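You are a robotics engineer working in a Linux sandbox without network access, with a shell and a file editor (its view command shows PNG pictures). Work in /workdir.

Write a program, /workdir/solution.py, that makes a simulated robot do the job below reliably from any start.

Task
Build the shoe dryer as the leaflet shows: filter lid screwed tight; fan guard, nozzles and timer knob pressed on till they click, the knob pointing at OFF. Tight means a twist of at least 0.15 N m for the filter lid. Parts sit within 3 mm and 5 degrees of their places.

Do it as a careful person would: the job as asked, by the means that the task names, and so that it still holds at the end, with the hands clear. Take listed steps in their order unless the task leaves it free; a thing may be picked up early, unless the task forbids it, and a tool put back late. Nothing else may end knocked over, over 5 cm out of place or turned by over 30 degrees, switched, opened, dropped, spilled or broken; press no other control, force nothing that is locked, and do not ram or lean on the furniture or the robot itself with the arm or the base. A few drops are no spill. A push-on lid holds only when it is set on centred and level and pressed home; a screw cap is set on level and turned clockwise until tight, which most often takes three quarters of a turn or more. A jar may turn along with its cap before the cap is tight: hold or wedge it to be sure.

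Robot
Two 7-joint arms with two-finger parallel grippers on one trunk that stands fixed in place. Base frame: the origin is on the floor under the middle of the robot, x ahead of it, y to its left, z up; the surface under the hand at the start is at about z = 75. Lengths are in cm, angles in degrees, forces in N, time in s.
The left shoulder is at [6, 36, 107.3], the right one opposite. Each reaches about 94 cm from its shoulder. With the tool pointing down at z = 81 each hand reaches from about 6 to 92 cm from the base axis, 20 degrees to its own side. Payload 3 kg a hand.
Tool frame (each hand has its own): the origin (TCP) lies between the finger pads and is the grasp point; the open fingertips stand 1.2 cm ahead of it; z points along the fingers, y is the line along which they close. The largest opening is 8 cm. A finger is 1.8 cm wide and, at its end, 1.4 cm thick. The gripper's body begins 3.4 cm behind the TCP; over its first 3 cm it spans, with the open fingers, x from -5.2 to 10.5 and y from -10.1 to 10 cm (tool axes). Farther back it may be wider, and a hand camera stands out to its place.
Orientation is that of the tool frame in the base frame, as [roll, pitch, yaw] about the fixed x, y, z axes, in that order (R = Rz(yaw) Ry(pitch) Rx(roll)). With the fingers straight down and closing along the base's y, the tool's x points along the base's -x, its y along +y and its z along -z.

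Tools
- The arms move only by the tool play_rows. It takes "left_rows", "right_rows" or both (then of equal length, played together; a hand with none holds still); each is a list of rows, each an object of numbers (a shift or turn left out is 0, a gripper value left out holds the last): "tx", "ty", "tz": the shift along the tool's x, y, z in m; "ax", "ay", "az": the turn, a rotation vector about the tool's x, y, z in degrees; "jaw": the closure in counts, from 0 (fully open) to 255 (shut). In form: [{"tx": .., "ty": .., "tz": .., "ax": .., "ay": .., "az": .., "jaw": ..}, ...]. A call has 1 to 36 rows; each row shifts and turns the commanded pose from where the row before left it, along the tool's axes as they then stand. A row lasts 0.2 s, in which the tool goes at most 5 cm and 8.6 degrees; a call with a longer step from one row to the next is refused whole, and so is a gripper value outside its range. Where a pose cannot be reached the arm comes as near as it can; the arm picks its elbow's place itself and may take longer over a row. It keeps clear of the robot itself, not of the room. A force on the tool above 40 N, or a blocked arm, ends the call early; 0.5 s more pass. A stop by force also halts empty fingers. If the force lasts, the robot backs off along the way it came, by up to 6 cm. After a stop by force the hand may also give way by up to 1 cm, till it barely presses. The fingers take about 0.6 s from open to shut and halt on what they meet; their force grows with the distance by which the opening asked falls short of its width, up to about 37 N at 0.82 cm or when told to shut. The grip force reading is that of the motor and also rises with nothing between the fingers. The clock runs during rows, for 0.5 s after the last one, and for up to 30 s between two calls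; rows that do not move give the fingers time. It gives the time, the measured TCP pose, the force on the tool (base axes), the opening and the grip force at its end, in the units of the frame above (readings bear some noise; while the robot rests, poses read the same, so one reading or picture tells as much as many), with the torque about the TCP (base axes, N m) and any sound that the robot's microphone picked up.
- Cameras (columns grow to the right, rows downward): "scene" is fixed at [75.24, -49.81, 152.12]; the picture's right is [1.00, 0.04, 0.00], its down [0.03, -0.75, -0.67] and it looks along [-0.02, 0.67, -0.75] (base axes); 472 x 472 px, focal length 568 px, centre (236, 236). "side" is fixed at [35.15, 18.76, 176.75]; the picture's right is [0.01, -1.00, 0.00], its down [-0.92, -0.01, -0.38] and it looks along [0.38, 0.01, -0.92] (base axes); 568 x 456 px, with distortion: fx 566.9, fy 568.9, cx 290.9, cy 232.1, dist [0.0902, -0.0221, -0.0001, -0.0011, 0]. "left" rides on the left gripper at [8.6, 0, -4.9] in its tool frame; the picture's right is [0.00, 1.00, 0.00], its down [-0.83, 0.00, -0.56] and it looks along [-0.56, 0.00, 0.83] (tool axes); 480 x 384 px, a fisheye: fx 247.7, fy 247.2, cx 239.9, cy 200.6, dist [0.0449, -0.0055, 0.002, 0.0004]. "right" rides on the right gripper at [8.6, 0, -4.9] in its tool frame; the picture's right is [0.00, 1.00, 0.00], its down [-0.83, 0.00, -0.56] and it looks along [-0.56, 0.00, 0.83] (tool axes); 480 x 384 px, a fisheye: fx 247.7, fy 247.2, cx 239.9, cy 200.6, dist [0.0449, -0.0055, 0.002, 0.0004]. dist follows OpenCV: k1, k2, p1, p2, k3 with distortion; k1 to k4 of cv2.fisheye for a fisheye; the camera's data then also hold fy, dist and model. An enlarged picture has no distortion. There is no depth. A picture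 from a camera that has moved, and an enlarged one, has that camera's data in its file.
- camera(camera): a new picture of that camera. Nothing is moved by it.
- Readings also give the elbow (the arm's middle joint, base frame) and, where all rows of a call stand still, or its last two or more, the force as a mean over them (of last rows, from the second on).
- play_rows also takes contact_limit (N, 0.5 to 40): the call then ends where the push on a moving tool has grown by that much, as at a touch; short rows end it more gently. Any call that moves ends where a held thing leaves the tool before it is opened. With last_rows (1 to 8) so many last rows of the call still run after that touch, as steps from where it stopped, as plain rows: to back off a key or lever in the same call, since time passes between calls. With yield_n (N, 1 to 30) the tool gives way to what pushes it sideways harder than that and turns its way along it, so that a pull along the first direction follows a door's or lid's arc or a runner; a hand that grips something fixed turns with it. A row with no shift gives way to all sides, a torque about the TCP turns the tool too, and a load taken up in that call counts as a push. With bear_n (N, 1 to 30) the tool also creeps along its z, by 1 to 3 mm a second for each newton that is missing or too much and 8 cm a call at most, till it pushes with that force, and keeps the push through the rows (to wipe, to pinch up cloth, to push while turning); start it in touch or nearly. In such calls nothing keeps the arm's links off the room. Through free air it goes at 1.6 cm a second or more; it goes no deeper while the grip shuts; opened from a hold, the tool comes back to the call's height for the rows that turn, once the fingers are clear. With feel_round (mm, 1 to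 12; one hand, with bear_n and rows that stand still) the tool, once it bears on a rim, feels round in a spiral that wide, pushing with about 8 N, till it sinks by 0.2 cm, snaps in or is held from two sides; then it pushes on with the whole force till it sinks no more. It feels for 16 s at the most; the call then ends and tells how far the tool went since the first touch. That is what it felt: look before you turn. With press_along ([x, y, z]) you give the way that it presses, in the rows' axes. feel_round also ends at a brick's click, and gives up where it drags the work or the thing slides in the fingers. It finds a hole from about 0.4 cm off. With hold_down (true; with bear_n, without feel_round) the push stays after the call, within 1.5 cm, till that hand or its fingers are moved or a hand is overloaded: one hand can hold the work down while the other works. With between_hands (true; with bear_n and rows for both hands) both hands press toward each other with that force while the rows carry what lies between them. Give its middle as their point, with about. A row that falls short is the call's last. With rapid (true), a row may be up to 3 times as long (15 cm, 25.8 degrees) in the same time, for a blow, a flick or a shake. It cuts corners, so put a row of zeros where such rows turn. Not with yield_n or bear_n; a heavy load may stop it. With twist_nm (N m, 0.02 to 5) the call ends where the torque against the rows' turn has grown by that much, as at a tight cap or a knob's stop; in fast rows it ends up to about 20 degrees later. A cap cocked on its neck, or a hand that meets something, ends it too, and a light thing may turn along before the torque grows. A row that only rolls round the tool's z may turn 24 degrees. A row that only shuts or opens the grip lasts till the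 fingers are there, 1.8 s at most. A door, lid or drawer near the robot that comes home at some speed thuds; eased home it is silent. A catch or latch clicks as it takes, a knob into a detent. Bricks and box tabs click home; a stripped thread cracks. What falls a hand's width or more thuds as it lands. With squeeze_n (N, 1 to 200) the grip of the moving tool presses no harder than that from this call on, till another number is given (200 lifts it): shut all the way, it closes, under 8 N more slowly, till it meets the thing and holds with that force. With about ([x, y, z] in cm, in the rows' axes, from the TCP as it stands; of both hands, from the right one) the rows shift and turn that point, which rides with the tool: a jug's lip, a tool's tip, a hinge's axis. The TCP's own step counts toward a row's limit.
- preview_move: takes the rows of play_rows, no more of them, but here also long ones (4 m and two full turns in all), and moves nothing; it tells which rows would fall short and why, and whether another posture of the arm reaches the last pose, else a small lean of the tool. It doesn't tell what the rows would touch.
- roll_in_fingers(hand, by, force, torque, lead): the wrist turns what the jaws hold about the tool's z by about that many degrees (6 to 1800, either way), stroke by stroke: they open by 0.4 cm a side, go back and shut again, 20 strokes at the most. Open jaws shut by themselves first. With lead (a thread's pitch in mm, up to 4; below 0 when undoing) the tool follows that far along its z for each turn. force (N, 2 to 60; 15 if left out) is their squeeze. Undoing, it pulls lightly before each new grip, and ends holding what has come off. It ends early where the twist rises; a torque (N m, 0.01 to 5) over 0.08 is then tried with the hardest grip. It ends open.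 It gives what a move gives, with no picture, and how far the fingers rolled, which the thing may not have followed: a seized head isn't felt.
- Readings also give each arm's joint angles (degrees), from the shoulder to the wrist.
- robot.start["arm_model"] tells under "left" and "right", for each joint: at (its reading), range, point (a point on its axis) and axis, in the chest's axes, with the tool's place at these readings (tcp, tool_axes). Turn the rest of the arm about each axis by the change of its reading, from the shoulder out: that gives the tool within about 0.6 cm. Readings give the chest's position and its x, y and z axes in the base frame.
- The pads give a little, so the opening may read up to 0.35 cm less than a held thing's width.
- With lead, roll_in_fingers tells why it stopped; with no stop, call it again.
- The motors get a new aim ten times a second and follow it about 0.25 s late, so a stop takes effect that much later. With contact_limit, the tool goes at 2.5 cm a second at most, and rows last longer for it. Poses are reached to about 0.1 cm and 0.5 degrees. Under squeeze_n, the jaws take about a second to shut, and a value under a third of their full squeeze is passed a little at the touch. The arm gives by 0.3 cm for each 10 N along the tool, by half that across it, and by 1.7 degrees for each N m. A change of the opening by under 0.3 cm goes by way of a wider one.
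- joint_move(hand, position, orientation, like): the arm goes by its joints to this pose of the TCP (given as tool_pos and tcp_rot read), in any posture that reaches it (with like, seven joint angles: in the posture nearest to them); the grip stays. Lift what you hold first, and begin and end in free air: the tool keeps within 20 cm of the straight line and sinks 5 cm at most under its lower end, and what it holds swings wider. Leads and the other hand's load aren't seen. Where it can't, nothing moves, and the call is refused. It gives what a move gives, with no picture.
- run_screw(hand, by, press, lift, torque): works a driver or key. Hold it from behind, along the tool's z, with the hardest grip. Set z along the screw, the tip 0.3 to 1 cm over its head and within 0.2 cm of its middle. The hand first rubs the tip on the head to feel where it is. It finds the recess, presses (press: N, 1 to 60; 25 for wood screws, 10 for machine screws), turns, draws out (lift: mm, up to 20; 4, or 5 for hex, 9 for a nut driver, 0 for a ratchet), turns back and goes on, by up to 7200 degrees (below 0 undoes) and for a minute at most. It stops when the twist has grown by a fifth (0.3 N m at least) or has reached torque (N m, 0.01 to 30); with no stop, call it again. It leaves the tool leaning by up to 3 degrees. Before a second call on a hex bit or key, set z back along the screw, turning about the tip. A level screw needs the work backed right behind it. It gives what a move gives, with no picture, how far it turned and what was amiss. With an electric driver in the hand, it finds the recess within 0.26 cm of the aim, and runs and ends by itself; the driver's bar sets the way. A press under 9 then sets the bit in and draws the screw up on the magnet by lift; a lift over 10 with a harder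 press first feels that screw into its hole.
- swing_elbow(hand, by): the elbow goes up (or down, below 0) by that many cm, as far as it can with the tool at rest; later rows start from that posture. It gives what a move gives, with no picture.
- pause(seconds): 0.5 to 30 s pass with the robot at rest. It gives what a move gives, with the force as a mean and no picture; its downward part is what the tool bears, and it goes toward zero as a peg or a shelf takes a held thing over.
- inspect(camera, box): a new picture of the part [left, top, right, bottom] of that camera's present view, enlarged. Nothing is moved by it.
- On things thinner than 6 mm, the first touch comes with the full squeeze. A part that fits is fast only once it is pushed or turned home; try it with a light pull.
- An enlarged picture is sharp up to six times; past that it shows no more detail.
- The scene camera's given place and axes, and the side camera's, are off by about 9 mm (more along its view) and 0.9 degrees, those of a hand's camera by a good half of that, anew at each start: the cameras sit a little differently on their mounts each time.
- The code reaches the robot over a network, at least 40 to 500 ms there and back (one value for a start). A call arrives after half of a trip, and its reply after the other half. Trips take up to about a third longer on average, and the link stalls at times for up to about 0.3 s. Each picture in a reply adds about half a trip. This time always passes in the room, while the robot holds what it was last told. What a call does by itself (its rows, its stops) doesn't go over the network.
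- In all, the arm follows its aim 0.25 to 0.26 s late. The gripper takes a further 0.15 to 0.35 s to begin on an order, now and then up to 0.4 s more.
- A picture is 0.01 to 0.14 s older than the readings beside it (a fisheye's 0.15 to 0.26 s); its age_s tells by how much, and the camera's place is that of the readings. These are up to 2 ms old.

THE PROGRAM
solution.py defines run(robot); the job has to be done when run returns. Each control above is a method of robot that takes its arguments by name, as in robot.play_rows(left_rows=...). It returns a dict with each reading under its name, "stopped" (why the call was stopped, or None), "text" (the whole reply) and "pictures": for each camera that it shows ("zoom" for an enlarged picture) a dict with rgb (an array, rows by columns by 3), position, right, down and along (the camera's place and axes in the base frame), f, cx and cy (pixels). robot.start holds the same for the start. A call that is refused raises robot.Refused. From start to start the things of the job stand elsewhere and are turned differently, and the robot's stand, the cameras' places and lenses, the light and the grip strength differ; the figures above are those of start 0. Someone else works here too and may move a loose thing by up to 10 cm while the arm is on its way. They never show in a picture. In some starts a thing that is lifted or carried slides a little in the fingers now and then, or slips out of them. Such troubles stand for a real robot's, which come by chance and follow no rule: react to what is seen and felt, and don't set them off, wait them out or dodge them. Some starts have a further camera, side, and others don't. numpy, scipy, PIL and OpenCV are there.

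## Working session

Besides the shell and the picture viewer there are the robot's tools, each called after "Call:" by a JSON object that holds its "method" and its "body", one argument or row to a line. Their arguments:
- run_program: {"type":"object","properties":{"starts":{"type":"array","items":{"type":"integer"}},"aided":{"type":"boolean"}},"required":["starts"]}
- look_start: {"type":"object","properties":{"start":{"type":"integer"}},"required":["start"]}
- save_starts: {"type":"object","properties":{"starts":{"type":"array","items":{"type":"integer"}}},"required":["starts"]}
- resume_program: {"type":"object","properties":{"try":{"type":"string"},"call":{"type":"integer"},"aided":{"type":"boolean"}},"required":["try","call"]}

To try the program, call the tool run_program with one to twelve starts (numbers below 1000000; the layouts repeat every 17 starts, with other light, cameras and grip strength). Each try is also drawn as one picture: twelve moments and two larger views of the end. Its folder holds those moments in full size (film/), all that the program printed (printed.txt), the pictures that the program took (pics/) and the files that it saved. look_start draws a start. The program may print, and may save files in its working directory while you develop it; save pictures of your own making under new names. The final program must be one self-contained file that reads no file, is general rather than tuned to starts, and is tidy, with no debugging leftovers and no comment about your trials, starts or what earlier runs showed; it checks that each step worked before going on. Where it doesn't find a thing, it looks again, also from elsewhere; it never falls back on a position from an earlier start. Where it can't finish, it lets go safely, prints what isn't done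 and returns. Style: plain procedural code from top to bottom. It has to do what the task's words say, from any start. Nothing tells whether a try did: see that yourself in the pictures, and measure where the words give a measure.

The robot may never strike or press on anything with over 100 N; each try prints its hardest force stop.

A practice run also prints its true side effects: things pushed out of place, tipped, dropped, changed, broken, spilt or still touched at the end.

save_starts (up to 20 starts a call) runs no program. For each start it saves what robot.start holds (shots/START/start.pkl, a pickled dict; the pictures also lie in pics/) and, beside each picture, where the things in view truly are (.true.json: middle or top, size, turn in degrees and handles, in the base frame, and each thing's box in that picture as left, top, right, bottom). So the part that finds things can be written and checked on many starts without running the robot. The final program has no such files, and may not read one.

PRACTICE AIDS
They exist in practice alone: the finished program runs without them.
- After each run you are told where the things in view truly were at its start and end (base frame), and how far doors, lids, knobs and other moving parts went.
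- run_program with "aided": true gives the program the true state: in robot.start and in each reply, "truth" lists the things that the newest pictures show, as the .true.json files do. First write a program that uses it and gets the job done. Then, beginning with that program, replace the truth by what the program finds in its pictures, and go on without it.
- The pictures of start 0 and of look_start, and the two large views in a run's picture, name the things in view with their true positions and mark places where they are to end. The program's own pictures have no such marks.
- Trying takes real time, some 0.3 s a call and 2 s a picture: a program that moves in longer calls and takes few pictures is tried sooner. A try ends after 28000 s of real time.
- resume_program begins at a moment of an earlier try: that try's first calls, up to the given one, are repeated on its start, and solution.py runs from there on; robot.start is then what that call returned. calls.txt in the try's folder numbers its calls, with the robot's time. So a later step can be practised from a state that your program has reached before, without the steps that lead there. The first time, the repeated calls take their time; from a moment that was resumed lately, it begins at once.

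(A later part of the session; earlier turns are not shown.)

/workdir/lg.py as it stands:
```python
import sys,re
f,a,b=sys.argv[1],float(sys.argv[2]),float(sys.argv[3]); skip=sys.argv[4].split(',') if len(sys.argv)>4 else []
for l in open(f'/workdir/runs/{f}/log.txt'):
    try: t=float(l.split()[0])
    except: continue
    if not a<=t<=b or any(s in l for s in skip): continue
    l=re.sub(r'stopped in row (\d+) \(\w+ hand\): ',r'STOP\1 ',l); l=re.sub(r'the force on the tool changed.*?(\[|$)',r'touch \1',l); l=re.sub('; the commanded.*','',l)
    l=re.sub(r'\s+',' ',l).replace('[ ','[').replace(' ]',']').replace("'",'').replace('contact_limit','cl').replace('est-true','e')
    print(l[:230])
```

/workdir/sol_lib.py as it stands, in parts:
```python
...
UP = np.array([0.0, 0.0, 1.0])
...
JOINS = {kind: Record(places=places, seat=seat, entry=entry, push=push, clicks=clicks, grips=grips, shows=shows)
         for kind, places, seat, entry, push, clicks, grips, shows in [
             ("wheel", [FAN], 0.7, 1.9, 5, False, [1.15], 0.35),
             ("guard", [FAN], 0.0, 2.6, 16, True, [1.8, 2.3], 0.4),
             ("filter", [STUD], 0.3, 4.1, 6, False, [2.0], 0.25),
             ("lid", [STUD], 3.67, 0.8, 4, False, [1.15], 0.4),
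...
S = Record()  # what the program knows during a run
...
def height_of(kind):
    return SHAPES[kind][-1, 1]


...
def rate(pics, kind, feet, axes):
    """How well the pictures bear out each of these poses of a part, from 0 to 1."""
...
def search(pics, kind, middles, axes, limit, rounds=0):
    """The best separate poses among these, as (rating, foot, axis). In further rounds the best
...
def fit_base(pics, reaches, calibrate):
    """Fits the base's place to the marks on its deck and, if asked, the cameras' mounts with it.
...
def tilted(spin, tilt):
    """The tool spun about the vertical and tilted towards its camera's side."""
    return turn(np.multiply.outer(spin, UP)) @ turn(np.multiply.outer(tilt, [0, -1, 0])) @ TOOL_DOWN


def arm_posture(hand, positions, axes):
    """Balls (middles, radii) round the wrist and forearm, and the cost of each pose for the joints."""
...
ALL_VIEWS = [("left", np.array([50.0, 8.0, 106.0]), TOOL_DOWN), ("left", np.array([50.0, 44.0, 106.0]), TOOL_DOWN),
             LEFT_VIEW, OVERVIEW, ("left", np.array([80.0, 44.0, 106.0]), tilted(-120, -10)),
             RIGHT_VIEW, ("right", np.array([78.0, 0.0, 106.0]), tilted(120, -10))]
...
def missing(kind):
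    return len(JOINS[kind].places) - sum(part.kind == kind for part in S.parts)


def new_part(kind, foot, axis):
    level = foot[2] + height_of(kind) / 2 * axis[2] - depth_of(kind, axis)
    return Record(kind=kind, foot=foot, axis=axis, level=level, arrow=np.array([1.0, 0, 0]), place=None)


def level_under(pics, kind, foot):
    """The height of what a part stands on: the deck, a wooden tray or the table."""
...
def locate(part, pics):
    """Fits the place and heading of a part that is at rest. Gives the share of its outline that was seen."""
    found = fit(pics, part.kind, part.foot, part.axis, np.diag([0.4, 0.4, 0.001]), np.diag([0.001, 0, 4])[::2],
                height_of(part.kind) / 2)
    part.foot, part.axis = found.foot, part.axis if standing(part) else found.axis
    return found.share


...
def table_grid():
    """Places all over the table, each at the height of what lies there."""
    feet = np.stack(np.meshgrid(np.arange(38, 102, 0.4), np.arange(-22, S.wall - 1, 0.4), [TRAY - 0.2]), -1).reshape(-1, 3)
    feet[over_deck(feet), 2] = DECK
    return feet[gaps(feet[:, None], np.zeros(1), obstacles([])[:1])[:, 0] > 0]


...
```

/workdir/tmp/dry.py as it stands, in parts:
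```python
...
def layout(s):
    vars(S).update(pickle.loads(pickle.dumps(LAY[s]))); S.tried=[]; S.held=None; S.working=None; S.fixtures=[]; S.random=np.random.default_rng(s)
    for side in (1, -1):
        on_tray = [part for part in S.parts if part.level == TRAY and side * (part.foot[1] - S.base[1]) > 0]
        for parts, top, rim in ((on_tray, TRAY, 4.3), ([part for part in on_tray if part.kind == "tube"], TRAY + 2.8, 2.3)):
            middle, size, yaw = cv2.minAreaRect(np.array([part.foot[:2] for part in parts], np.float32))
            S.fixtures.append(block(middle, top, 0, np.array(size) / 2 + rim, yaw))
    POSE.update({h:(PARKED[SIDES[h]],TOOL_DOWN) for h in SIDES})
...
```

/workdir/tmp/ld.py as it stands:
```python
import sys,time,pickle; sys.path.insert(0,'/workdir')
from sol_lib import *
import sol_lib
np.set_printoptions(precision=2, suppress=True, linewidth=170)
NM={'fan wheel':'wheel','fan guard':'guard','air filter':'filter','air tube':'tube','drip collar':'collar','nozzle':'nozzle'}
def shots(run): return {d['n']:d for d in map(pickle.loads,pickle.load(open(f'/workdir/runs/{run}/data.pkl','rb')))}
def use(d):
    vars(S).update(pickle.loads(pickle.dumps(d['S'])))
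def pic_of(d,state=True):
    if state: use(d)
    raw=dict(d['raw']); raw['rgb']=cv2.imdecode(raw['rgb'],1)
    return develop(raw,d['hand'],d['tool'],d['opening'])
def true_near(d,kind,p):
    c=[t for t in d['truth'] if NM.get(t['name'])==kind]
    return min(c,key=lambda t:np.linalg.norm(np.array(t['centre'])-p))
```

```bash
cd /workdir; python3 lg.py 014_start45 0 63 | head -40; echo; python3 lg.py 014_start47 0 400 'steered,travelled,  play,fit' | head -60; cat tmp/d1.txt
```

```text
 5.0 #3 travelled right [44. -36. 108.] err [-0.01 0.16 0.33] 0.2 [3. -30. -3. 147. -2. 64. 2.] 
 6.8 #5 travelled left [66. 22. 108.] err [-0.06 -0.02 -0.07] 0.0 [9. 11. 5. 103. -1. 66. 14.] 
 11.4 #9 travelled left [77. 15.63 96.75] err [0.01 -0.35 0.19] 0.2 [20. 44. 2. 68. -24. 74. 20.] 
 14.8 #12 travelled left [77. 28.38 96.75] err [0.21 0.31 -0.06] 0.3 [-11. 34. 15. 89. 16. 54. 2.] 
 18.8 #16 travelled left [68. 48. 102.] err [0.3 0.11 -0.17] 0.4 [-16. 18. 6. 103. -2. 59. -10.] 
 24.6 #21 travelled left [44. 46. 108.] err [0.05 -0.03 0.03] 0.1 [-19. -28. 4. 145. 2. 62. -16.] 
 30.3 #24 travelled right [68. -8. 102.] err [0.15 0.22 -0.2] 0.2 [16. 26. 10. 90. -5. 64. 17.] 
 34.0 #28 travelled right [74.44 6.81 99.6] err [-0.26 -0. -0.04] 0.3 [17. 48. 17. 65. 12. 57. 22.] 
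 38.0 #31 travelled right [63.88 15.6 99.03] err [0.02 0.18 0.23] 0.4 [46. 37. -2. 83. -31. 44. 28.] 
 39.1 #33 base [78.78 22.57 -1.72] share 0.95 
 39.1 #33 arrow 19.7 match 0.83 
 39.1 #33 arrow 21.7 match 0.90 
 39.1 #33 arrow 24.7 match 0.84 
 39.1 #33 arrow 17.7 match 0.75 
 39.1 #33 arrow 24.7 match 0.89 
 39.1 #33 arrow 21.7 match 0.91 
 39.1 #33 arrow 21.7 match 0.86 
 39.1 #33 FOUND base [78.78 22.57 -1.72] leaflet [96.6 13.42 2.] wall 64.9 [co 75.8 -5.0 75.5, no 71.2 47.8 75.5, co 79.2 47.5 75.5, no 67.7 -4.9 75.5, wh 64.3 48.1 75.5, no 71.6 57.1 75.5, no 67.7 -14.1 75.5, co 79.7 56.8 75.5, c
 39.1 #33 MISHAP no clear way for the right arm 
 54.2 #34 MISHAP no clear way for the right arm 
 54.2 #34 MISHAP no clear way for the right arm 
 54.2 #34 MISHAP no clear way for the right arm 
 54.2 #34 MISHAP no clear way for the right arm 
 54.2 #34 MISHAP no clear way for the right arm 
 54.2 #34 MISHAP no clear way for the right arm 
 54.2 #34 MISHAP no clear way for the right arm 
 54.2 #34 MISHAP no clear way for the right arm 
 54.2 #34 MISHAP no clear way for the right arm 
 54.2 #34 MISHAP no clear way for the right arm 
 54.2 #34 MISHAP no clear way for the right arm 
 54.2 #34 MISHAP no clear way for the right arm 
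 54.2 #34 MISHAP no clear way for the right arm 
 54.2 #34 MISHAP no clear way for the right arm 
 54.2 #34 MISHAP no clear way for the right arm 
 54.2 #34 MISHAP no clear way for the right arm 
 54.2 #34 MISHAP no clear way for the right arm 
 54.2 #34 MISHAP no clear way for the right arm 
 54.2 #34 MISHAP no clear way for the right arm 
 54.2 #34 MISHAP the wheel could not be fitted 
 61.9 #38 travelled right [44. -36. 108.] err [-0.17 -0.14 0.02] 0.3 [20. -32. -19. 147. -11. 64. 9.] 

 41.0 #33 base [69.94 23.15 -2.69] share 0.94 
 41.0 #33 arrow 25.7 match 0.86 
 41.0 #33 arrow 27.7 match 0.89 
 41.0 #33 arrow 25.7 match 0.81 
 41.0 #33 arrow 43.7 match 0.39 
 41.0 #33 arrow 29.7 match 0.88 
 41.0 #33 arrow 27.7 match 0.89 
 41.0 #33 arrow 25.7 match 0.83 
 41.0 #33 FOUND base [69.94 23.15 -2.69] leaflet [91.5 13.38 -4.] wall 64.9 [no 64.6 -2.3 75.5, no 64.6 48.5 75.5, no 65.4 -11.3 75.5, co 72.6 48.2 75.5, co 72.6 -1.5 75.5, co 73.5 -10.7 75.5, no 65.0 57.7 75.5, wh 57.7 48.8 75.5,
 41.0 #33 PLAN wheel left at [57.71 48.79 76.2] spin -6 tilt -0 roll 0 open 5.7 cost 1.2 to (5.2, 0.0) [75.13 22.9 81.3] [0] 
 59.3 #38 swin r 0 {by: 15, elbow: [-2.46, -41.55, 138.13]} [44.13 -35.95 108.06] [-179.9 0.1 179.9] F [-0.6 0.7 0.5] open 7.99 
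 81.5 #53 hold wheel changed [-0. -0. -0.06] turned 0.0 share 0.73 e [0.04 0.03 0.07] tilt est 0.3 true 0 
 81.5 #53 place [75.06 22.95 82.74] spin -30 tilt -0 axis [0. -0. 1.] cost 0.0 goal [75.13 22.9 81.3] 
 88.4 #57 engaged [0.01 0. 1.04] 
 92.5 #60 home [0.04 -0.02 0.02] 
 92.5 #60 let go [75.17 22.89 81.32] clicked False 
 97.1 #64 PLAN guard left at [58.11 57.95 76.9] spin 60 tilt 6 roll 0 open 7.1 cost 2.4 to (5.2, 0.0) [75.13 22.9 80.6] [0] 
 122.8 #79 hold guard changed [-0. 0. -0.04] turned 0.0 share 0.95 e [0.06 -0.01 0.04] tilt est 0.4 true 1 
 122.8 #79 place [75.11 22.92 83.25] spin -24 tilt 6 axis [-0. 0. 1.] cost 0.0 goal [75.13 22.9 80.6] 
 131.4 #83 engaged [0.02 -0.05 0.04] 
 132.8 #84 home [0.02 -0.05 0.04] 
 132.8 #84 let go [75.15 22.85 80.64] clicked True 
 137.4 #88 PLAN filter left at [57.71 -2.92 77.] spin 12 tilt -0 roll 0 open 5.6 cost 0.1 to (-5.0, 4.0) [65.13 27.38 80.9] [0] 
 160.4 #103 hold filter changed [-0. 0. -0.06] turned 0.0 share 0.86 e [-0.04 0.02 0.02] tilt est 0.2 true 0 
 160.4 #103 place [65.07 27.41 83.14] spin -24 tilt 0 axis [-0. 0. 1.] cost 0.0 goal [65.13 27.38 80.9] 
 168.3 #108 engaged [0.05 0. 3.15] 
 172.0 #110 home [-0.02 -0.06 0.05] 
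 172.0 #110 let go [65.11 27.32 80.95] clicked False 
 177.1 #114 PLAN lid left at [58.49 -12.09 76.25] spin 48 tilt -0 roll 0 open 6.0 cost 0.3 to (-5.0, 4.0) [65.13 27.38 84.27] [0] 
 199.9 #129 hold lid changed [-0. -0. -0.05] turned 0.0 share 0.97 
 199.9 #129 place [65.08 27.4 85.67] spin -24 tilt 0 axis [-0. 0. 1.] cost 0.0 goal [65.13 27.38 84.27] 
 207.8 #134 engaged [-0.03 -0.01 0.05] 
 209.3 #135 home [-0.03 -0.01 0.05] 
 209.3 #136 roll l 0 {by: 1800, force: 20, torque: 0.25, lead: 1.25} [65.06 27.35 85.46] [-180. 0.2 15.7] F [0.4 -0.4 0.5] open 7.17 the twist at the wrist rose to the torque asked for [fingers rolled: 1062.0, strokes: 8] 
 294.0 #138 let go [65.1 27.3 84.06] clicked False 
 298.1 #142 PLAN tube right at [80.48 -5.34 83.] spin 48 tilt 12 roll 0 open 3.9 cost 0.3 to None [45. 15. 75.] [0] 
 325.9 #160 hold tube changed [-0.01 0. -0.03] turned 0.0 share 0.99 e [-0.05 0. -0.02] tilt est 0.2 true 0 
 325.9 #160 place [45. 14.88 88.2] spin 90 tilt 12 axis [-0. -0. 1.] cost 0.1 goal [45. 15. 75.] 
 332.7 #163 let go [44.96 14.94 75.04] clicked False 
 336.8 #167 PLAN knob right at [79.87 1.23 76.43] spin 66 tilt 18 roll 0 open 4.3 cost 1.9 to (-5.0, -4.5) [64.73 18.89 80.65] [0] 
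 344.7 #173 arrow 28.7 match 0.98 
 359.9 #180 MISHAP the knob slipped out 
 363.8 #181 MISHAP no clear way for the right arm 
 367.8 #182 MISHAP no clear way for the right arm 
 367.8 #182 MISHAP no clear way for the right arm 
 367.8 #182 MISHAP no clear way for the right arm 
 367.8 #182 MISHAP no clear way for the right arm 
 367.8 #182 MISHAP no clear way for the right arm 
 367.8 #182 MISHAP no clear way for the right arm 
 367.8 #182 MISHAP no clear way for the right arm 
 367.8 #182 MISHAP no clear way for the right arm 
 367.8 #182 MISHAP no clear way for the right arm 
 367.8 #182 MISHAP no clear way for the right arm 
 367.8 #182 MISHAP no clear way for the right arm 
 367.8 #182 MISHAP no clear way for the right arm 
 367.8 #182 MISHAP no clear way for the right arm 
 367.8 #182 MISHAP no clear way for the right arm 
 367.8 #182 MISHAP no clear way for the right arm 
 367.8 #182 MISHAP no clear way for the right arm 
 367.8 #182 MISHAP no clear way for the right arm 
BAD 8 knob 0 inv [78.7 18.5 81.5] rel [ 1.2 -2.9  0.9] 52 kn>180 l12/-4:1.6 @-4:0.2|kn>180 r36/-0:0.0 @0:0.0|kn>180 r78/-0:0.0 @0:0.0|kn>180 l-42/-8:0.1 @-8:0.0|kn>180 l-0/-8:0.1 @-8:0.0|kn>180 r-6/-0:0.1 @0:0.0|kn>180 r120/-0:0.1 @0:0.0 135
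OK  16 filter 0 lie [57.6  0.4 77.2] rel [-10.  -23.2  -3.4] 198 fi>0 l18/20:1.4 @-56:2.4|fi l-48/-12:0.1 @-12:0.0 5
OK  7 collar 0 up [76.1 29.1 81.4] rel [4.8 7.  0.8] 163 co l-48/-18:2.6 @-18:0.2 1
OK  12 nozzle 0 lie [76.6 44.9 76.9] rel [-3.3 23.  -3.7] 195 no>90 l11/-16:2.4 @-17:0.0|no>0 l-32/12:3.0 @-63:2.7|no l-132/12:0.5 @12:0.1 36
OK  7 knob 0 lie [72.2 12.3 82.1] rel [-0.3 -9.5  1.5] 221 kn>0 l41/24:1.6 @-52:2.0|kn l12/-12:0.2 @-12:0.3 7
OK  13 filter 0 up [59.9 22.5 82.1] rel [-9.9 -1.2  1.5] 231 fi l-18/-0:0.0 @-0:0.0 0
OK  9 knob 0 inv [83.9 -2.3 75.9] rel [  7.5 -25.4  -4.7] 271 tu>0 r42/12:0.1 @12:0.0|kn>90 r42/28:3.5 @-54:3.0|kn>0 r-0/16:2.4 @-60:5.0|kn l-66/-12:0.1 @-12:0.3 23
OK  8 guard 0 inv [78.4 24.2 82. ] rel [0.9 2.8 1.4] 310 gu>90 l-30/24:1.2 @-58:1.4|gu>0 l-78/20:1.9 @-56:2.3|gu l-0/-12:0.1 @-12:0.3 7
OK  11 collar 3 up [77.8  6.7 81.4] rel [ -0.5 -15.9   0.8] 299 co l-18/-0:1.8 @-0:0.0 0
BAD 8 wheel 0 inv [75.2 21.1 81.3] rel [-2.3 -0.3  0.7] 38 wh>180 l-66/-8:0.4 @-8:0.0|wh>180 r36/-0:0.1 @0:0.0|wh>180 r78/-0:0.2 @0:0.0|wh>180 r-6/-0:0.2 @0:0.0|wh>180 r120/-0:0.3 @0:0.0|wh>180 r-48/-0:0.4 @0:0.0|wh>180 l-18/-8:0.4 @-8:0.0 63
OK  4 guard 0 lie [63.4 58.5 77.9] rel [-11.   32.8  -2.7] 312 no>0 l-36/-12:0.2 @-12:0.1|no>0 l66/-0:0.1 @-0:0.9|gu>0 l-48/-52:2.5 @31:1.5|gu l-48/-12:0.1 @-12:0.1 24
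OK  13 guard 0 up [55.6 36.1 76.4] rel [-14.9  12.3  -4.2] 151 gu l-0/-6:0.2 @-6:0.0 0
OK  6 guard 0 up [61.3 41.2 76.4] rel [-17.2  17.4  -4.2] 73 gu l-12/-6:0.0 @-6:0.1 0
OK  2 nozzle 3 lie [69.   1.3 76.9] rel [ -0.1 -26.   -3.7] 285 no>0 r105/24:0.8 @-59:1.5|no l-48/-12:0.1 @-12:0.0 3
OK  15 collar 3 inv [81.2 -1.5 75.8] rel [  2.3 -24.5  -4.8] 347 co>90 r66/24:4.1 @-58:2.9|co>90 l-54/-8:0.1 @-8:0.0|co>0 r-44/16:2.5 @-59:5.4|co l-48/-12:0.1 @-12:0.0 60
OK  16 nozzle 0 lie [72.2 27.4 82.5] rel [1.7 5.2 1.9] 250 no>90 l69/-4:3.7 @-4:0.8|no>90 l-6/-16:0.2 @-16:0.0|no>0 l-32/12:3.7 @-63:2.2|no l-12/-12:0.2 @-12:0.2 45
OK  0 wheel 0 up [55.7 41.5 75.7] rel [-20.5  22.6  -4.9] 350 wh l-180/12:0.9 @12:0.0 0
BAD 8 lid 0 inv [84.4  2.1 75.8] rel [  6.9 -19.3  -4.8] 6 !!there is no way to take the lid 2
OK  4 collar 2 inv [73.8 25.2 81.4] rel [-0.6 -0.5  0.8] 274 co>90 l174/24:3.1 @-58:1.4|co>0 l-79/24:2.9 @-52:2.0|co l-18/-12:0.2 @-12:0.0 29
OK  9 wheel 0 inv [77.2 24.4 81.3] rel [2.6 1.7 0.7] 194 wh>90 l-66/24:1.9 @-58:3.3|wh>0 l-69/24:3.7 @-51:2.2|wh l-0/-12:0.5 @-12:0.1 21
BAD 16 tube 2 lie [93.6 49.7 76.3] rel [20.6 29.6 -4.3] 99 !!there is no way to take the tube 1
OK  7 wheel 0 up [62.6 44.4 75.7] rel [-7.6 23.2 -4.9] 247 no>0 l36/-12:0.1 @-12:0.1|wh l-48/-6:0.5 @-6:0.0 1
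OK  7 guard 0 up [60.7 40.8 76.4] rel [-9.8 19.7 -4.2] 149 gu l90/-12:0.3 @-12:0.0 0
BAD 0 knob 0 inv [90.6 -3.8 75.9] rel [ 13.6 -23.2  -4.7] 41 !!there is no way to take the knob 2
OK  1 wheel 0 inv [61.8 46.6 75.7] rel [-14.3  25.9  -4.9] 249 wh>180 l-180/-4:1.6 @-4:0.7|wh>180 l-0/-16:0.6 @-16:0.0|wh>90 l-138/24:1.3 @-58:3.1|wh>0 l-46/20:4.5 @-55:2.7|wh l-54/-18:0.7 @-18:0.2 39
OK  8 knob 0 inv [77.7  5.1 81.5] rel [  0.2 -16.3   0.9] 153 kn>90 r12/28:1.0 @-54:4.1|kn>0 l144/24:1.8 @-52:2.0|kn l-78/-12:0.2 @-12:0.3 14
OK  8 knob 0 lie [78.  10.9 82.1] rel [  0.5 -10.5   1.5] 202 kn>0 l22/24:1.4 @-52:2.0|kn l48/-12:0.2 @-12:0.4 8
OK  7 tube 0 lie [88.  47.1 76.3] rel [17.9 24.1 -4.3] 23 tu>90L l-17/16:4.6 @16:0.6|tu>0 l-125/-24:2.7 @65:0.4|tu l-108/6:0.3 @6:0.0 11
OK  9 filter 0 lie [70.1 22.3 82.8] rel [-4.6  0.1  2.2] 332 fi>0 l152/28:2.2 @-48:2.0|fi l-0/-12:0.1 @-12:0.0 2
BAD 2 tube 3 lie [58.7 38.5 76.3] rel [-14.8   9.7  -4.3] 243 tu>90 l60/-20:3.3 @-21:0.0|tu>90 l-30/-12:0.1 @-12:0.0|tu>90 l-36/-12:0.1 @-12:0.0|tu>90 l-30/-12:0.1 @-12:0.0|tu>90 l-30/-12:0.1 @-12:0.0|tu>90 r150/4:0.2 @4:0.0|tu>0 l-135/24:2.2 @-65:0.0 120
OK  6 guard 0 inv [63.7 40.1 76.4] rel [-14.6  16.8  -4.2] 78 no>0 l42/-12:0.1 @-12:0.1|gu>90 l-72/24:1.2 @-58:1.1|gu>90 l-42/-12:0.1 @-12:0.0|gu>90 r138/-0:0.2 @-0:0.0|gu>0 l-144/28:1.0 @-55:1.0|gu l-0/-12:0.1 @-12:0.1 80
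OK  9 nozzle 3 up [ 72.5 -17.4  77.7] rel [ -5.  -39.6  -2.9] 221 no l-36/24:1.1 @24:0.2 0
OK  8 tube 1 lie [86.7  2.3 76.3] rel [  9.2 -19.1  -4.3] 18 co>0 r30/12:0.8 @12:0.2|tu>90 r-166/-20:4.5 @-21:0.0|tu>0 l-162/-28:1.8 @62:0.4|tu l-0/6:0.1 @6:0.0 7
OK  14 knob 0 lie [83.7 -2.8 76.5] rel [ 11.9 -22.4  -4.1] 57 kn>90 r61/8:4.0 @10:0.1|kn>0 l-0/-44:1.9 @32:3.9|kn l-90/-12:0.3 @-12:0.2 22
BAD 13 knob 0 lie [81.7  7.1 76.5] rel [ 12.6 -15.3  -4.1] 258 !!there is no way to take the knob 1
OK  2 filter 0 lie [58.2  4.5 77.2] rel [-11.1 -24.1  -3.4] 112 fi>90 l-68/-12:0.1 @-12:0.0|fi>90 l-48/-12:0.1 @-12:0.0|fi>90 r132/-4:0.2 @-4:0.0|fi>0 l-144/28:1.2 @-55:1.5|fi l-6/-12:0.1 @-12:0.0 118
OK  2 nozzle 1 up [79.5 46.8 77.7] rel [ 4.9 20.5 -2.9] 257 no l-78/18:0.6 @18:0.0 0
OK  12 collar 1 up [80.9 27.5 81.4] rel [3.  6.2 0.8] 225 co l-66/-18:3.9 @-18:0.3 0
BAD 14 knob 0 inv [88.9 -0.1 75.9] rel [ 16.5 -18.8  -4.7] 318 !!there is no way to take the knob 2
BAD 6 tube 3 lie [88.1  5.4 76.3] rel [ 17.  -11.4  -4.3] 49 !!there is no way to take the tube 1
OK  7 filter 0 lie [70.6 21.6 82.8] rel [-1.2 -0.1  2.2] 133 fi>0 l-47/20:2.7 @-56:2.4|fi l-42/-12:0.1 @-12:0.0 2
OK  9 tube 2 lie [58.9 18.6 76.3] rel [-16.   -2.8  -4.3] 299 tu>0 l120/24:4.3 @-65:0.0|tu l-30/-0:0.0 @-0:0.0 4
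OK  6 guard 0 inv [64.9 41.8 76.4] rel [-13.7  18.8  -4.2] 277 no>0 l42/-12:0.1 @-12:0.1|gu>90 l-84/24:1.1 @-58:1.1|gu>90 l-42/-12:0.1 @-12:0.0|gu>90 r138/-0:0.2 @-0:0.0|gu>0 l-144/28:1.0 @-55:1.0|gu l-0/-12:0.1 @-12:0.1 72
OK  0 knob 0 inv [74.5  8.5 81.5] rel [ -2.3 -10.7   0.9] 310 kn>90 l24/28:1.5 @-54:3.2|kn>90 l-60/-8:0.1 @-8:0.0|kn>90 r132/-4:0.2 @-4:0.0|kn>0 l-144/24:1.5 @-52:2.0|kn l12/-12:0.2 @-12:0.3 85
OK  8 lid 0 inv [63.8  5.3 75.8] rel [-13.7 -16.1  -4.8] 185 li>90 l30/24:1.7 @-58:2.0|li>0 l-79/24:3.3 @-52:2.1|li l-42/-0:0.5 @-0:0.0 27
OK  1 nozzle 3 lie [59.1 14.  76.9] rel [-15.4  -6.8  -3.7] 352 no>90 r-8/-0:0.1 @-0:0.0|no>0 l-144/24:0.8 @-59:1.0|no l-48/-12:0.1 @-12:0.0 28
OK  15 knob 0 up [64.2 10.  75.9] rel [-12.2  -9.9  -4.7] 227 kn l-168/-18:3.4 @-18:2.7 1
OK  9 filter 0 lie [66.1 21.4 82.8] rel [-8.7 -0.5  2.2] 259 fi>0 r79/28:0.8 @-48:3.1|fi l-0/-12:0.1 @-12:0.0 6
OK  4 collar 3 inv [59.3 28.7 75.8] rel [-15.1   3.   -4.8] 160 co>180 l0/-0:1.0 @0:0.8|co>90 l-132/20:0.8 @-62:2.1|co>0 l-46/20:4.1 @-55:2.5|co l-6/-12:0.2 @-12:0.0 29
OK  15 knob 0 up [66.8 13.1 81.5] rel [-9.1 -7.4  0.9] 266 kn l90/-6:0.3 @-6:0.4 1
OK  14 tube 3 lie [76.8 16.9 81.9] rel [ 1.3 -4.4  1.3] 141 tu>90 l-44/-8:4.1 @-10:0.1|tu>0 r156/-28:1.1 @62:1.3|tu l-42/-0:0.0 @-0:0.0 4
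OK  14 collar 3 lie [77.4 14.8 83.4] rel [ 2.3 -6.4  2.8] 350 co>90 l-10/4:3.2 @4:0.6|co>0 r0/24:1.8 @-52:3.0|co l-48/-12:0.1 @-12:0.0 8
OK  3 tube 3 lie [ 73.4 -19.3  76.3] rel [  2.  -41.1  -4.3] 329 tu>0 r152/24:2.3 @-65:0.8|tu l-42/-0:0.0 @-0:0.0 6
OK  9 wheel 0 inv [59.2 35.  75.7] rel [-14.6  13.6  -4.9] 212 wh>180 l6/4:1.3 @4:1.1|wh>180 l0/-16:0.6 @-16:0.0|wh>90 l-132/24:1.3 @-58:3.1|wh>0 l-40/20:4.4 @-55:2.7|wh l-48/-18:0.7 @-18:0.1 33
OK  8 collar 0 up [76.7 36.5 81.4] rel [-0.8 15.1  0.8] 102 co l-96/24:3.6 @24:0.0 0
OK  7 wheel 0 inv [68.1 20.3 81.3] rel [-3.8 -1.3  0.7] 110 wh>90 l54/24:1.5 @-58:3.2|wh>0 l-69/24:3.8 @-51:2.0|wh l-18/-12:0.5 @-12:0.0 25
OK  15 collar 3 inv [64.   1.  75.8] rel [-14.2 -18.7  -4.8] 244 no>0 r90/-0:0.1 @-0:0.0|co>90 l42/20:0.7 @-62:2.8|co>0 r78/28:2.0 @-48:3.0|co l-6/-12:0.2 @-12:0.0 19
OK  16 wheel 0 up [79.6 18.4 81.3] rel [10.  -3.   0.7] 83 wh l-12/-0:0.2 @-0:0.0 0
OK  10 collar 2 lie [65.3  8.5 83.4] rel [  0.5 -16.2   2.8] 43 co>90L l-95/-16:1.7 @-9:0.0|co>0 r-115/32:1.8 @-51:1.2|co l-60/-6:0.0 @-6:0.0 5
OK  15 nozzle 1 lie [56.5  1.6 76.9] rel [-21.4 -16.7  -3.7] 49 no>0 l-131/16:0.9 @-60:2.6|no l-48/-12:0.1 @-12:0.1 7
BAD 13 lid 0 inv [53.5  0.8 75.8] rel [-15.2 -23.2  -4.8] 218 li>180 r30/-4:0.1 @-4:0.0|li>180 r36/-0:0.0 @0:0.0|li>180 r78/-0:0.0 @0:0.0|li>180 r-6/-0:0.1 @0:0.0|li>180 r120/-0:0.1 @0:0.0|li>180 r-48/-0:0.2 @0:0.0|li>90 r156/20:0.9 @-62:4.9 69
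OK  13 collar 1 up [71.6 27.5 81.4] rel [1.5 4.5 0.8] 170 co l-48/-24:1.4 @-24:0.1 0
BAD 7 knob 0 inv [74.8  8.6 81.5] rel [  2.  -13.3   0.9] 168 kn>180 l18/-8:0.1 @-8:0.2|kn>180 r36/-0:0.0 @0:0.0|kn>180 r78/-0:0.0 @0:0.0|kn>180 r-6/-0:0.1 @0:0.0|kn>180 l-54/-12:0.1 @-12:0.0|kn>180 l-12/-12:0.1 @-12:0.0|kn>180 r120/-0:0.1 @0:0.0 188
OK  7 wheel 0 up [70.2 29.1 81.3] rel [-1.1  7.4  0.7] 19 wh l6/-0:0.2 @-0:0.0 0
OK  6 wheel 0 up [49.2 34.1 75.7] rel [-27.4   7.8  -4.9] 271 wh l-0/-12:0.5 @-12:0.1 1
OK  5 wheel 0 up [58.8 50.3 75.7] rel [-18.3  26.9  -4.9] 320 wh l18/-6:0.3 @-6:0.3 1
OK  12 lid 0 up [67.5 18.  81.4] rel [-9.1 -4.9  0.7] 347 li l-54/-0:0.2 @-0:0.0 1
OK  8 guard 0 inv [59.9 45.3 76.4] rel [-17.6  23.9  -4.2] 139 gu>90 l-162/20:1.1 @-62:1.6|gu>0 l-39/16:3.3 @-59:2.1|gu l-0/-18:0.3 @-18:0.2 29
BAD 1 collar 0 lie [89.7 11.8 77.8] rel [15.4 -7.4 -2.8] 263 !!there is no way to take the collar 1
OK  14 lid 0 up [73.8 12.2 81.4] rel [-0.7 -9.6  0.8] 84 li l-12/-0:0.1 @-0:0.0 0
OK  13 wheel 0 up [73.6 30.6 81.3] rel [3.3 7.7 0.7] 121 wh l24/-0:0.3 @-0:0.0 0
OK  10 nozzle 0 lie [70.4 58.9 76.9] rel [ 5.6 34.2 -3.7] 54 no>0 l-126/16:2.4 @-60:2.6|no l-60/-6:0.0 @-6:0.0 7
OK  14 wheel 0 inv [80.7 26.8 81.3] rel [3.3 6.1 0.7] 206 wh>90 l42/24:1.2 @-58:3.1|wh>0 l-46/20:4.4 @-55:2.7|wh l-0/-12:0.5 @-12:0.2 55
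OK  0 tube 0 lie [85.   9.5 81.9] rel [ 8.3 -9.8  1.3] 327 tu>90 l148/-4:3.4 @-4:0.0|tu>0 r156/-28:1.1 @62:0.8|tu l-120/18:0.5 @18:0.0 12
OK  10 tube 0 lie [73.7 44.9 76.3] rel [ 8.9 20.2 -4.3] 176 co>0 l60/-18:2.1 @-18:0.0|no>0 l48/-12:0.1 @-12:0.1|co>0 l-144/-12:1.2 @-12:0.3|tu>0 l-2/24:7.6 @-65:0.2|tu l-48/-6:0.0 @-6:0.0 46
```

```bash
cd /workdir; export OMP_NUM_THREADS=1; grep FOUND runs/014_start45/log.txt | cut -c1-700; cat > tmp/w1.py <<'EOF'
from dry import *
layout(13)
for hand,p,R in ALL_VIEWS:
    for d in ([0,0,0],[2,2,2],[2,-2,2],[-2,2,0],[-2,-2,0]):
        P=(p+d)[None]; print(hand,p+d,arm_posture(hand,P,R[None])[2],end=' | ')
    print()
for hand,pos in (('right',(78,0,106)),('right',(84,-2,104)),('left',(80,44,106))):
  for tilt in (-20,-10,0,10):
    print(hand,pos,tilt,[(s,float(arm_posture(hand,np.array([pos],float),tilted(s,tilt)[None])[2][0].round(1))) for s in range(-180,180,30)])
EOF
cd tmp; python3 w1.py; tail -3 d1.txt
```

```text
  39.1 #33 FOUND base [78.78 22.57 -1.72] leaflet [96.6  13.42  2.  ] wall 64.9 ['co 75.8 -5.0 75.5', 'no 71.2 47.8 75.5', 'co 79.2 47.5 75.5', 'no 67.7 -4.9 75.5', 'wh 64.3 48.1 75.5', 'no 71.6 57.1 75.5', 'no 67.7 -14.1 75.5', 'co 79.7 56.8 75.5', 'co 75.8 -14.1 75.5', 'fi 60.8 -4.9 75.5', 'kn 83.3 -3.0 75.5', 'li 60.8 -14.1 75.5', 'tu 83.3 -9.6 75.5', 'gu 64.7 57.3 75.5', 'tu 86.8 51.7 75.5', 'tu 83.2 -15.7 75.5'] missing ['tube']
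left [ 50.   8. 106.] [0.03] | left [ 52.  10. 108.] [0.03] | left [ 52.   6. 108.] [0.04] | left [ 48.  10. 106.] [0.03] | left [ 48.   6. 106.] [0.04] | 
left [ 50.  44. 106.] [0.] | left [ 52.  46. 108.] [0.] | left [ 52.  42. 108.] [0.] | left [ 48.  46. 106.] [0.] | left [ 48.  42. 106.] [0.] | 
left [ 68.  48. 102.] [0.] | left [ 70.  50. 104.] [0.] | left [ 70.  46. 104.] [0.] | left [ 66.  50. 102.] [0.] | left [ 66.  46. 102.] [0.] | 
left [ 66.  22. 108.] [0.] | left [ 68.  24. 110.] [0.] | left [ 68.  20. 110.] [0.] | left [ 64.  24. 108.] [0.] | left [ 64.  20. 108.] [0.] | 
left [ 80.  44. 106.] [0.28] | left [ 82.  46. 108.] [0.49] | left [ 82.  42. 108.] [0.43] | left [ 78.  46. 106.] [0.29] | left [ 78.  42. 106.] [0.28] | 
right [ 68.  -8. 102.] [0.] | right [ 70.  -6. 104.] [0.] | right [ 70. -10. 104.] [0.] | right [ 66.  -6. 102.] [0.] | right [ 66. -10. 102.] [0.] | 
right [ 78.   0. 106.] [inf] | right [ 80.   2. 108.] [inf] | right [ 80.  -2. 108.] [inf] | right [ 76.   2. 106.] [inf] | right [ 76.  -2. 106.] [inf] | 
right (78, 0, 106) -20 [(-180, 0.4), (-150, 0.5), (-120, inf), (-90, inf), (-60, inf), (-30, inf), (0, inf), (30, inf), (60, inf), (90, inf), (120, inf), (150, 0.9)]
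right (78, 0, 106) -10 [(-180, inf), (-150, 1.2), (-120, inf), (-90, inf), (-60, inf), (-30, inf), (0, inf), (30, inf), (60, inf), (90, inf), (120, inf), (150, inf)]
right (78, 0, 106) 0 [(-180, inf), (-150, inf), (-120, inf), (-90, inf), (-60, inf), (-30, inf), (0, inf), (30, inf), (60, inf), (90, inf), (120, inf), (150, inf)]
right (78, 0, 106) 10 [(-180, inf), (-150, inf), (-120, inf), (-90, inf), (-60, inf), (-30, inf), (0, inf), (30, 0.8), (60, inf), (90, inf), (120, inf), (150, inf)]
right (84, -2, 104) -20 [(-180, inf), (-150, inf), (-120, inf), (-90, inf), (-60, inf), (-30, inf), (0, inf), (30, inf), (60, inf), (90, inf), (120, inf), (150, inf)]
right (84, -2, 104) -10 [(-180, inf), (-150, inf), (-120, inf), (-90, inf), (-60, inf), (-30, inf), (0, inf), (30, inf), (60, inf), (90, inf), (120, inf), (150, inf)]
right (84, -2, 104) 0 [(-180, inf), (-150, inf), (-120, inf), (-90, inf), (-60, inf), (-30, inf), (0, inf), (30, inf), (60, inf), (90, inf), (120, inf), (150, inf)]
right (84, -2, 104) 10 [(-180, inf), (-150, inf), (-120, inf), (-90, inf), (-60, inf), (-30, inf), (0, inf), (30, inf), (60, inf), (90, inf), (120, inf), (150, inf)]
left (80, 44, 106) -20 [(-180, 0.5), (-150, 0.4), (-120, 0.3), (-90, 0.2), (-60, inf), (-30, inf), (0, inf), (30, inf), (60, inf), (90, 0.5), (120, 0.2), (150, inf)]
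left (80, 44, 106) -10 [(-180, 0.5), (-150, 0.4), (-120, 0.3), (-90, 0.3), (-60, 0.7), (-30, inf), (0, inf), (30, inf), (60, 1.0), (90, 0.4), (120, inf), (150, inf)]
left (80, 44, 106) 0 [(-180, 0.6), (-150, 0.5), (-120, 0.4), (-90, 0.3), (-60, 0.3), (-30, 0.2), (0, 0.1), (30, 0.1), (60, 0.2), (90, 0.3), (120, inf), (150, inf)]
left (80, 44, 106) 10 [(-180, inf), (-150, inf), (-120, 1.2), (-90, 0.4), (-60, 0.1), (-30, 0.1), (0, 0.0), (30, 0.0), (60, 0.1), (90, 0.3), (120, inf), (150, inf)]
OK  14 wheel 0 inv [80.7 26.8 81.3] rel [3.3 6.1 0.7] 206 wh>90 l42/24:1.2 @-58:3.1|wh>0 l-46/20:4.4 @-55:2.7|wh l-0/-12:0.5 @-12:0.2 55
OK  0 tube 0 lie [85.   9.5 81.9] rel [ 8.3 -9.8  1.3] 327 tu>90 l148/-4:3.4 @-4:0.0|tu>0 r156/-28:1.1 @62:0.8|tu l-120/18:0.5 @18:0.0 12
OK  10 tube 0 lie [73.7 44.9 76.3] rel [ 8.9 20.2 -4.3] 176 co>0 l60/-18:2.1 @-18:0.0|no>0 l48/-12:0.1 @-12:0.1|co>0 l-144/-12:1.2 @-12:0.3|tu>0 l-2/24:7.6 @-65:0.2|tu l-48/-6:0.0 @-6:0.0 46
```

View /workdir/runs/014_start54/film.png

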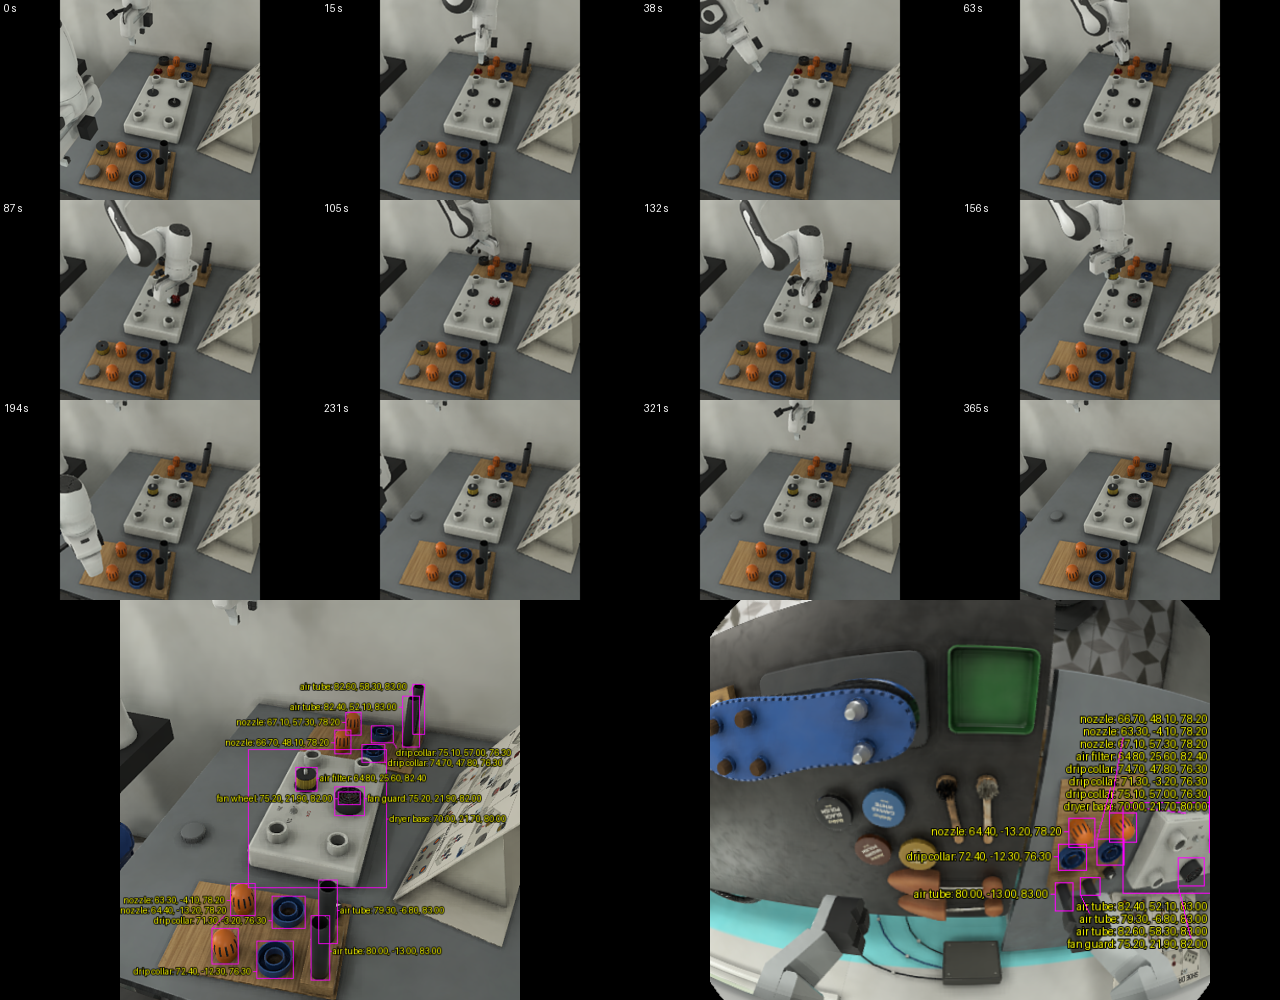

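```bash
cd /workdir; export OMP_NUM_THREADS=1; pkill -f dry2.py; cat > tmp/w2.py <<'EOF'
from ld import *
import sol_lib as L
for run in sys.argv[1:]:
    D=shots(run); ns=sorted(D)[:7]; 
    later=[n for n in sorted(D) if n>ns[-1]]
    use(D[ns[-1]])
    pics=[pic_of(D[n]) for n in ns]
    if later: use(D[later[0]])
    else:
        use(D[ns[-1]]); fit_base(pics[:3] + pics[5:], (1.2, 0.8, 0.45, 0.3, 0.2, 0.12, 0.1), True); S.wall=65
    S.parts, feet, found = [], table_grid(), []
    for kind in JOINS:
        o=[]
        for r0, foot, _ in search(pics, kind, feet + height_of(kind) / 2 * UP, np.tile(UP, (len(feet), 1)), missing(kind) + 4):
            near = sorted(pics, key=lambda pic: np.linalg.norm(pic.position - foot))[:4]
            part = new_part(kind, np.r_[foot[:2], level_under(near, kind, foot)], UP)
            share = locate(part, near)
            r=rate(near, kind, part.foot[None], part.axis[None])[0]
            o.append(f'{part.foot[:2].round(1)} {r0:.2f}/{r:.2f}/{share:.2f}={r+0.3*share:.2f}')
        print(run,kind,' '.join(o))
EOF
cd tmp; python3 w2.py 014_start45 014_start42 014_start47
```

```text
014_start45 wheel [64.3 48.1] 0.77/0.78/0.67=0.98
014_start45 guard [64.7 57.3] 0.56/0.56/0.57=0.73 [84.5 22.5] 0.38/0.39/0.24=0.46 [74.  27.2] 0.23/0.29/0.16=0.34 [91.3 63.5] 0.22/0.18/0.09=0.21 [ 86.8 -21. ] 0.21/0.15/0.10=0.18
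014_start45 filter [60.8 -4.9] 0.65/0.66/0.86=0.91 [83.6 22.4] 0.44/0.44/0.30=0.53 [73.6 26.6] 0.44/0.43/0.32=0.53 [64.1 57.6] 0.42/0.32/0.37=0.43 [84.  -2.6] 0.24/0.23/0.24=0.30
014_start45 lid [ 60.8 -14.1] 0.50/0.56/0.78=0.79 [73.3 35. ] 0.40/0.39/0.34=0.49 [84.3 10.1] 0.39/0.39/0.37=0.50 [84.8 34.7] 0.37/0.42/0.31=0.51 [72.8 10.6] 0.36/0.32/0.47=0.46
014_start45 knob [83.3 -3. ] 0.58/0.65/0.67=0.85 [83.7 21.4] 0.49/0.51/0.35=0.62 [72.9 26.4] 0.44/0.50/0.34=0.60 [61.  -5.6] 0.33/0.36/0.25=0.43 [63.3 56.9] 0.32/0.28/0.28=0.36
014_start45 tube [83.3 -9.6] 0.52/0.55/0.66=0.75 [86.8 51.7] 0.44/0.49/0.66=0.69 [ 83.2 -15.7] 0.41/0.42/0.60=0.60 [87.2 57.9] 0.38/0.42/0.52=0.57 [60.5 -6.7] 0.34/0.42/0.44=0.55 [ 84.7 -10.7] 0.31/0.37/0.32=0.47 [ 85.  -16.2] 0.28/0.33/0.28=0.42 [89.3 58.5] 0.27/0.19/0.19=0.25
014_start45 collar [75.8 -5. ] 0.83/0.90/0.62=1.09 [79.2 47.5] 0.80/0.85/0.53=1.01 [79.7 56.8] 0.72/0.77/0.50=0.92 [ 75.8 -14.1] 0.70/0.75/0.57=0.93 [ 97.1 -22. ] 0.17/0.18/0.04=0.19
014_start45 nozzle [71.2 47.8] 0.80/0.83/0.71=1.04 [67.7 -4.9] 0.79/0.81/0.71=1.02 [ 67.7 -14.1] 0.77/0.74/0.73=0.96 [71.6 57.1] 0.74/0.75/0.63=0.94 [71.6 54.1] 0.27/0.24/0.09=0.27 [72.6 50.8] 0.22/0.19/0.05=0.21 [ 67.6 -10.4] 0.22/0.00/0.00=0.00 [70.5 45. ] 0.19/0.20/0.10=0.23
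014_start42 wheel [61.6 43.8] 0.76/0.77/0.67=0.97
014_start42 guard [61.4 53. ] 0.52/0.54/0.65=0.74 [83.2 21.5] 0.37/0.39/0.21=0.45 [72.6 25.8] 0.25/0.29/0.14=0.33 [ 91.4 -21.5] 0.21/0.18/0.13=0.22 [87.7 60.9] 0.20/0.16/0.08=0.19
014_start42 filter [64.8 -6.3] 0.66/0.64/0.87=0.90 [60.7 53.1] 0.45/0.39/0.42=0.51 [82.3 21.4] 0.43/0.44/0.31=0.53 [72.1 25.3] 0.43/0.43/0.33=0.53 [87.8 -3.4] 0.23/0.24/0.25=0.32
014_start42 lid [ 65.  -15.6] 0.49/0.57/0.79=0.81 [83.5  9.2] 0.41/0.37/0.47=0.51 [71.4 33.5] 0.39/0.36/0.38=0.48 [83.  33.7] 0.39/0.41/0.30=0.50 [71.6  9.1] 0.37/0.34/0.38=0.45
014_start42 knob [87.3 -3.9] 0.53/0.58/0.69=0.79 [81.7 21.8] 0.51/0.49/0.31=0.58 [71.4 25. ] 0.44/0.49/0.37=0.60 [60.1 52.4] 0.36/0.35/0.36=0.46 [71.8  9.1] 0.33/0.33/0.23=0.40
014_start42 tube [ 87.4 -10.5] 0.50/0.50/0.69=0.71 [ 87.5 -16.7] 0.47/0.45/0.63=0.64 [83.8 48.7] 0.43/0.48/0.58=0.66 [83.7 54.9] 0.41/0.46/0.57=0.63 [ 89.6 -18.3] 0.31/0.38/0.43=0.51 [86.6 62.6] 0.31/0.23/0.16=0.27 [85.6 59.9] 0.29/0.22/0.21=0.28 [87.5 55.8] 0.28/0.25/0.19=0.31
014_start42 collar [79.8 -6.1] 0.79/0.87/0.59=1.04 [76.3 53.3] 0.74/0.75/0.52=0.91 [76.4 44. ] 0.74/0.82/0.56=0.98 [ 80.1 -15.3] 0.70/0.81/0.51=0.96
014_start42 nozzle [ 72.  -15.5] 0.82/0.78/0.69=0.98 [68.4 43.9] 0.81/0.79/0.74=1.01 [71.8 -6.2] 0.80/0.86/0.69=1.07 [68.3 53.1] 0.76/0.77/0.61=0.95 [68.4 50.2] 0.25/0.21/0.08=0.24 [ 72.9 -18.7] 0.24/0.08/0.01=0.08 [69.5 46.8] 0.23/0.19/0.07=0.22 [68.1 56.3] 0.20/0.16/0.05=0.18
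014_start47 wheel [57.7 48.8] 0.76/0.78/0.59=0.96
014_start47 guard [58.1 58. ] 0.63/0.59/0.60=0.77 [75.6 22.9] 0.33/0.33/0.20=0.39 [65.6 27.2] 0.24/0.26/0.15=0.30 [ 85.3 -16.3] 0.21/0.18/0.09=0.21 [80.9  2.4] 0.20/0.22/0.11=0.26
014_start47 filter [57.7 -2.9] 0.57/0.66/0.77=0.89 [57.4 58.1] 0.47/0.41/0.37=0.52 [74.8 22.8] 0.46/0.45/0.32=0.54 [64.8 27.3] 0.44/0.43/0.33=0.52 [80.4  1.8] 0.26/0.28/0.24=0.36
014_start47 lid [ 58.5 -12.1] 0.44/0.53/0.74=0.76 [65.  27.3] 0.43/0.34/0.58=0.52 [75.3 10.6] 0.37/0.37/0.43=0.50 [76.1 35.2] 0.34/0.36/0.28=0.44 [65.6 35.8] 0.34/0.32/0.33=0.42
014_start47 knob [79.9  1.2] 0.58/0.64/0.71=0.85 [74.1 23.1] 0.48/0.47/0.29=0.56 [64.1 27.1] 0.42/0.46/0.32=0.55 [56.8 57.8] 0.39/0.36/0.29=0.45 [63.6 11.2] 0.36/0.35/0.22=0.42
014_start47 tube [80.5 -5.3] 0.51/0.53/0.70=0.74 [ 81.1 -11.5] 0.50/0.50/0.62=0.68 [80.2 52.4] 0.46/0.51/0.65=0.71 [80.5 58.7] 0.45/0.50/0.58=0.68 [80.7 59. ] 0.38/0.48/0.44=0.61 [80.2 52.4] 0.37/0.51/0.66=0.71 [82.6 62.3] 0.34/0.35/0.17=0.40 [82.4 -7.5] 0.27/0.18/0.13=0.21
014_start47 collar [72.6 -1.5] 0.86/0.88/0.54=1.04 [72.6 48.2] 0.85/0.87/0.55=1.04 [ 73.5 -10.7] 0.78/0.83/0.53=0.99 [73.  57.4] 0.74/0.78/0.52=0.94 [ 75.2 -14.7] 0.17/0.15/0.04=0.16
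014_start47 nozzle [ 65.4 -11.3] 0.82/0.82/0.76=1.05 [64.6 -2.3] 0.81/0.86/0.66=1.06 [64.6 48.5] 0.78/0.86/0.68=1.06 [65.  57.7] 0.75/0.80/0.69=1.00 [65.1 50.7] 0.29/0.27/0.17=0.32 [65.2 60.4] 0.26/0.23/0.12=0.26 [64.6 54.9] 0.24/0.23/0.12=0.27 [65.2 -8.4] 0.19/0.05/0.01=0.05
```

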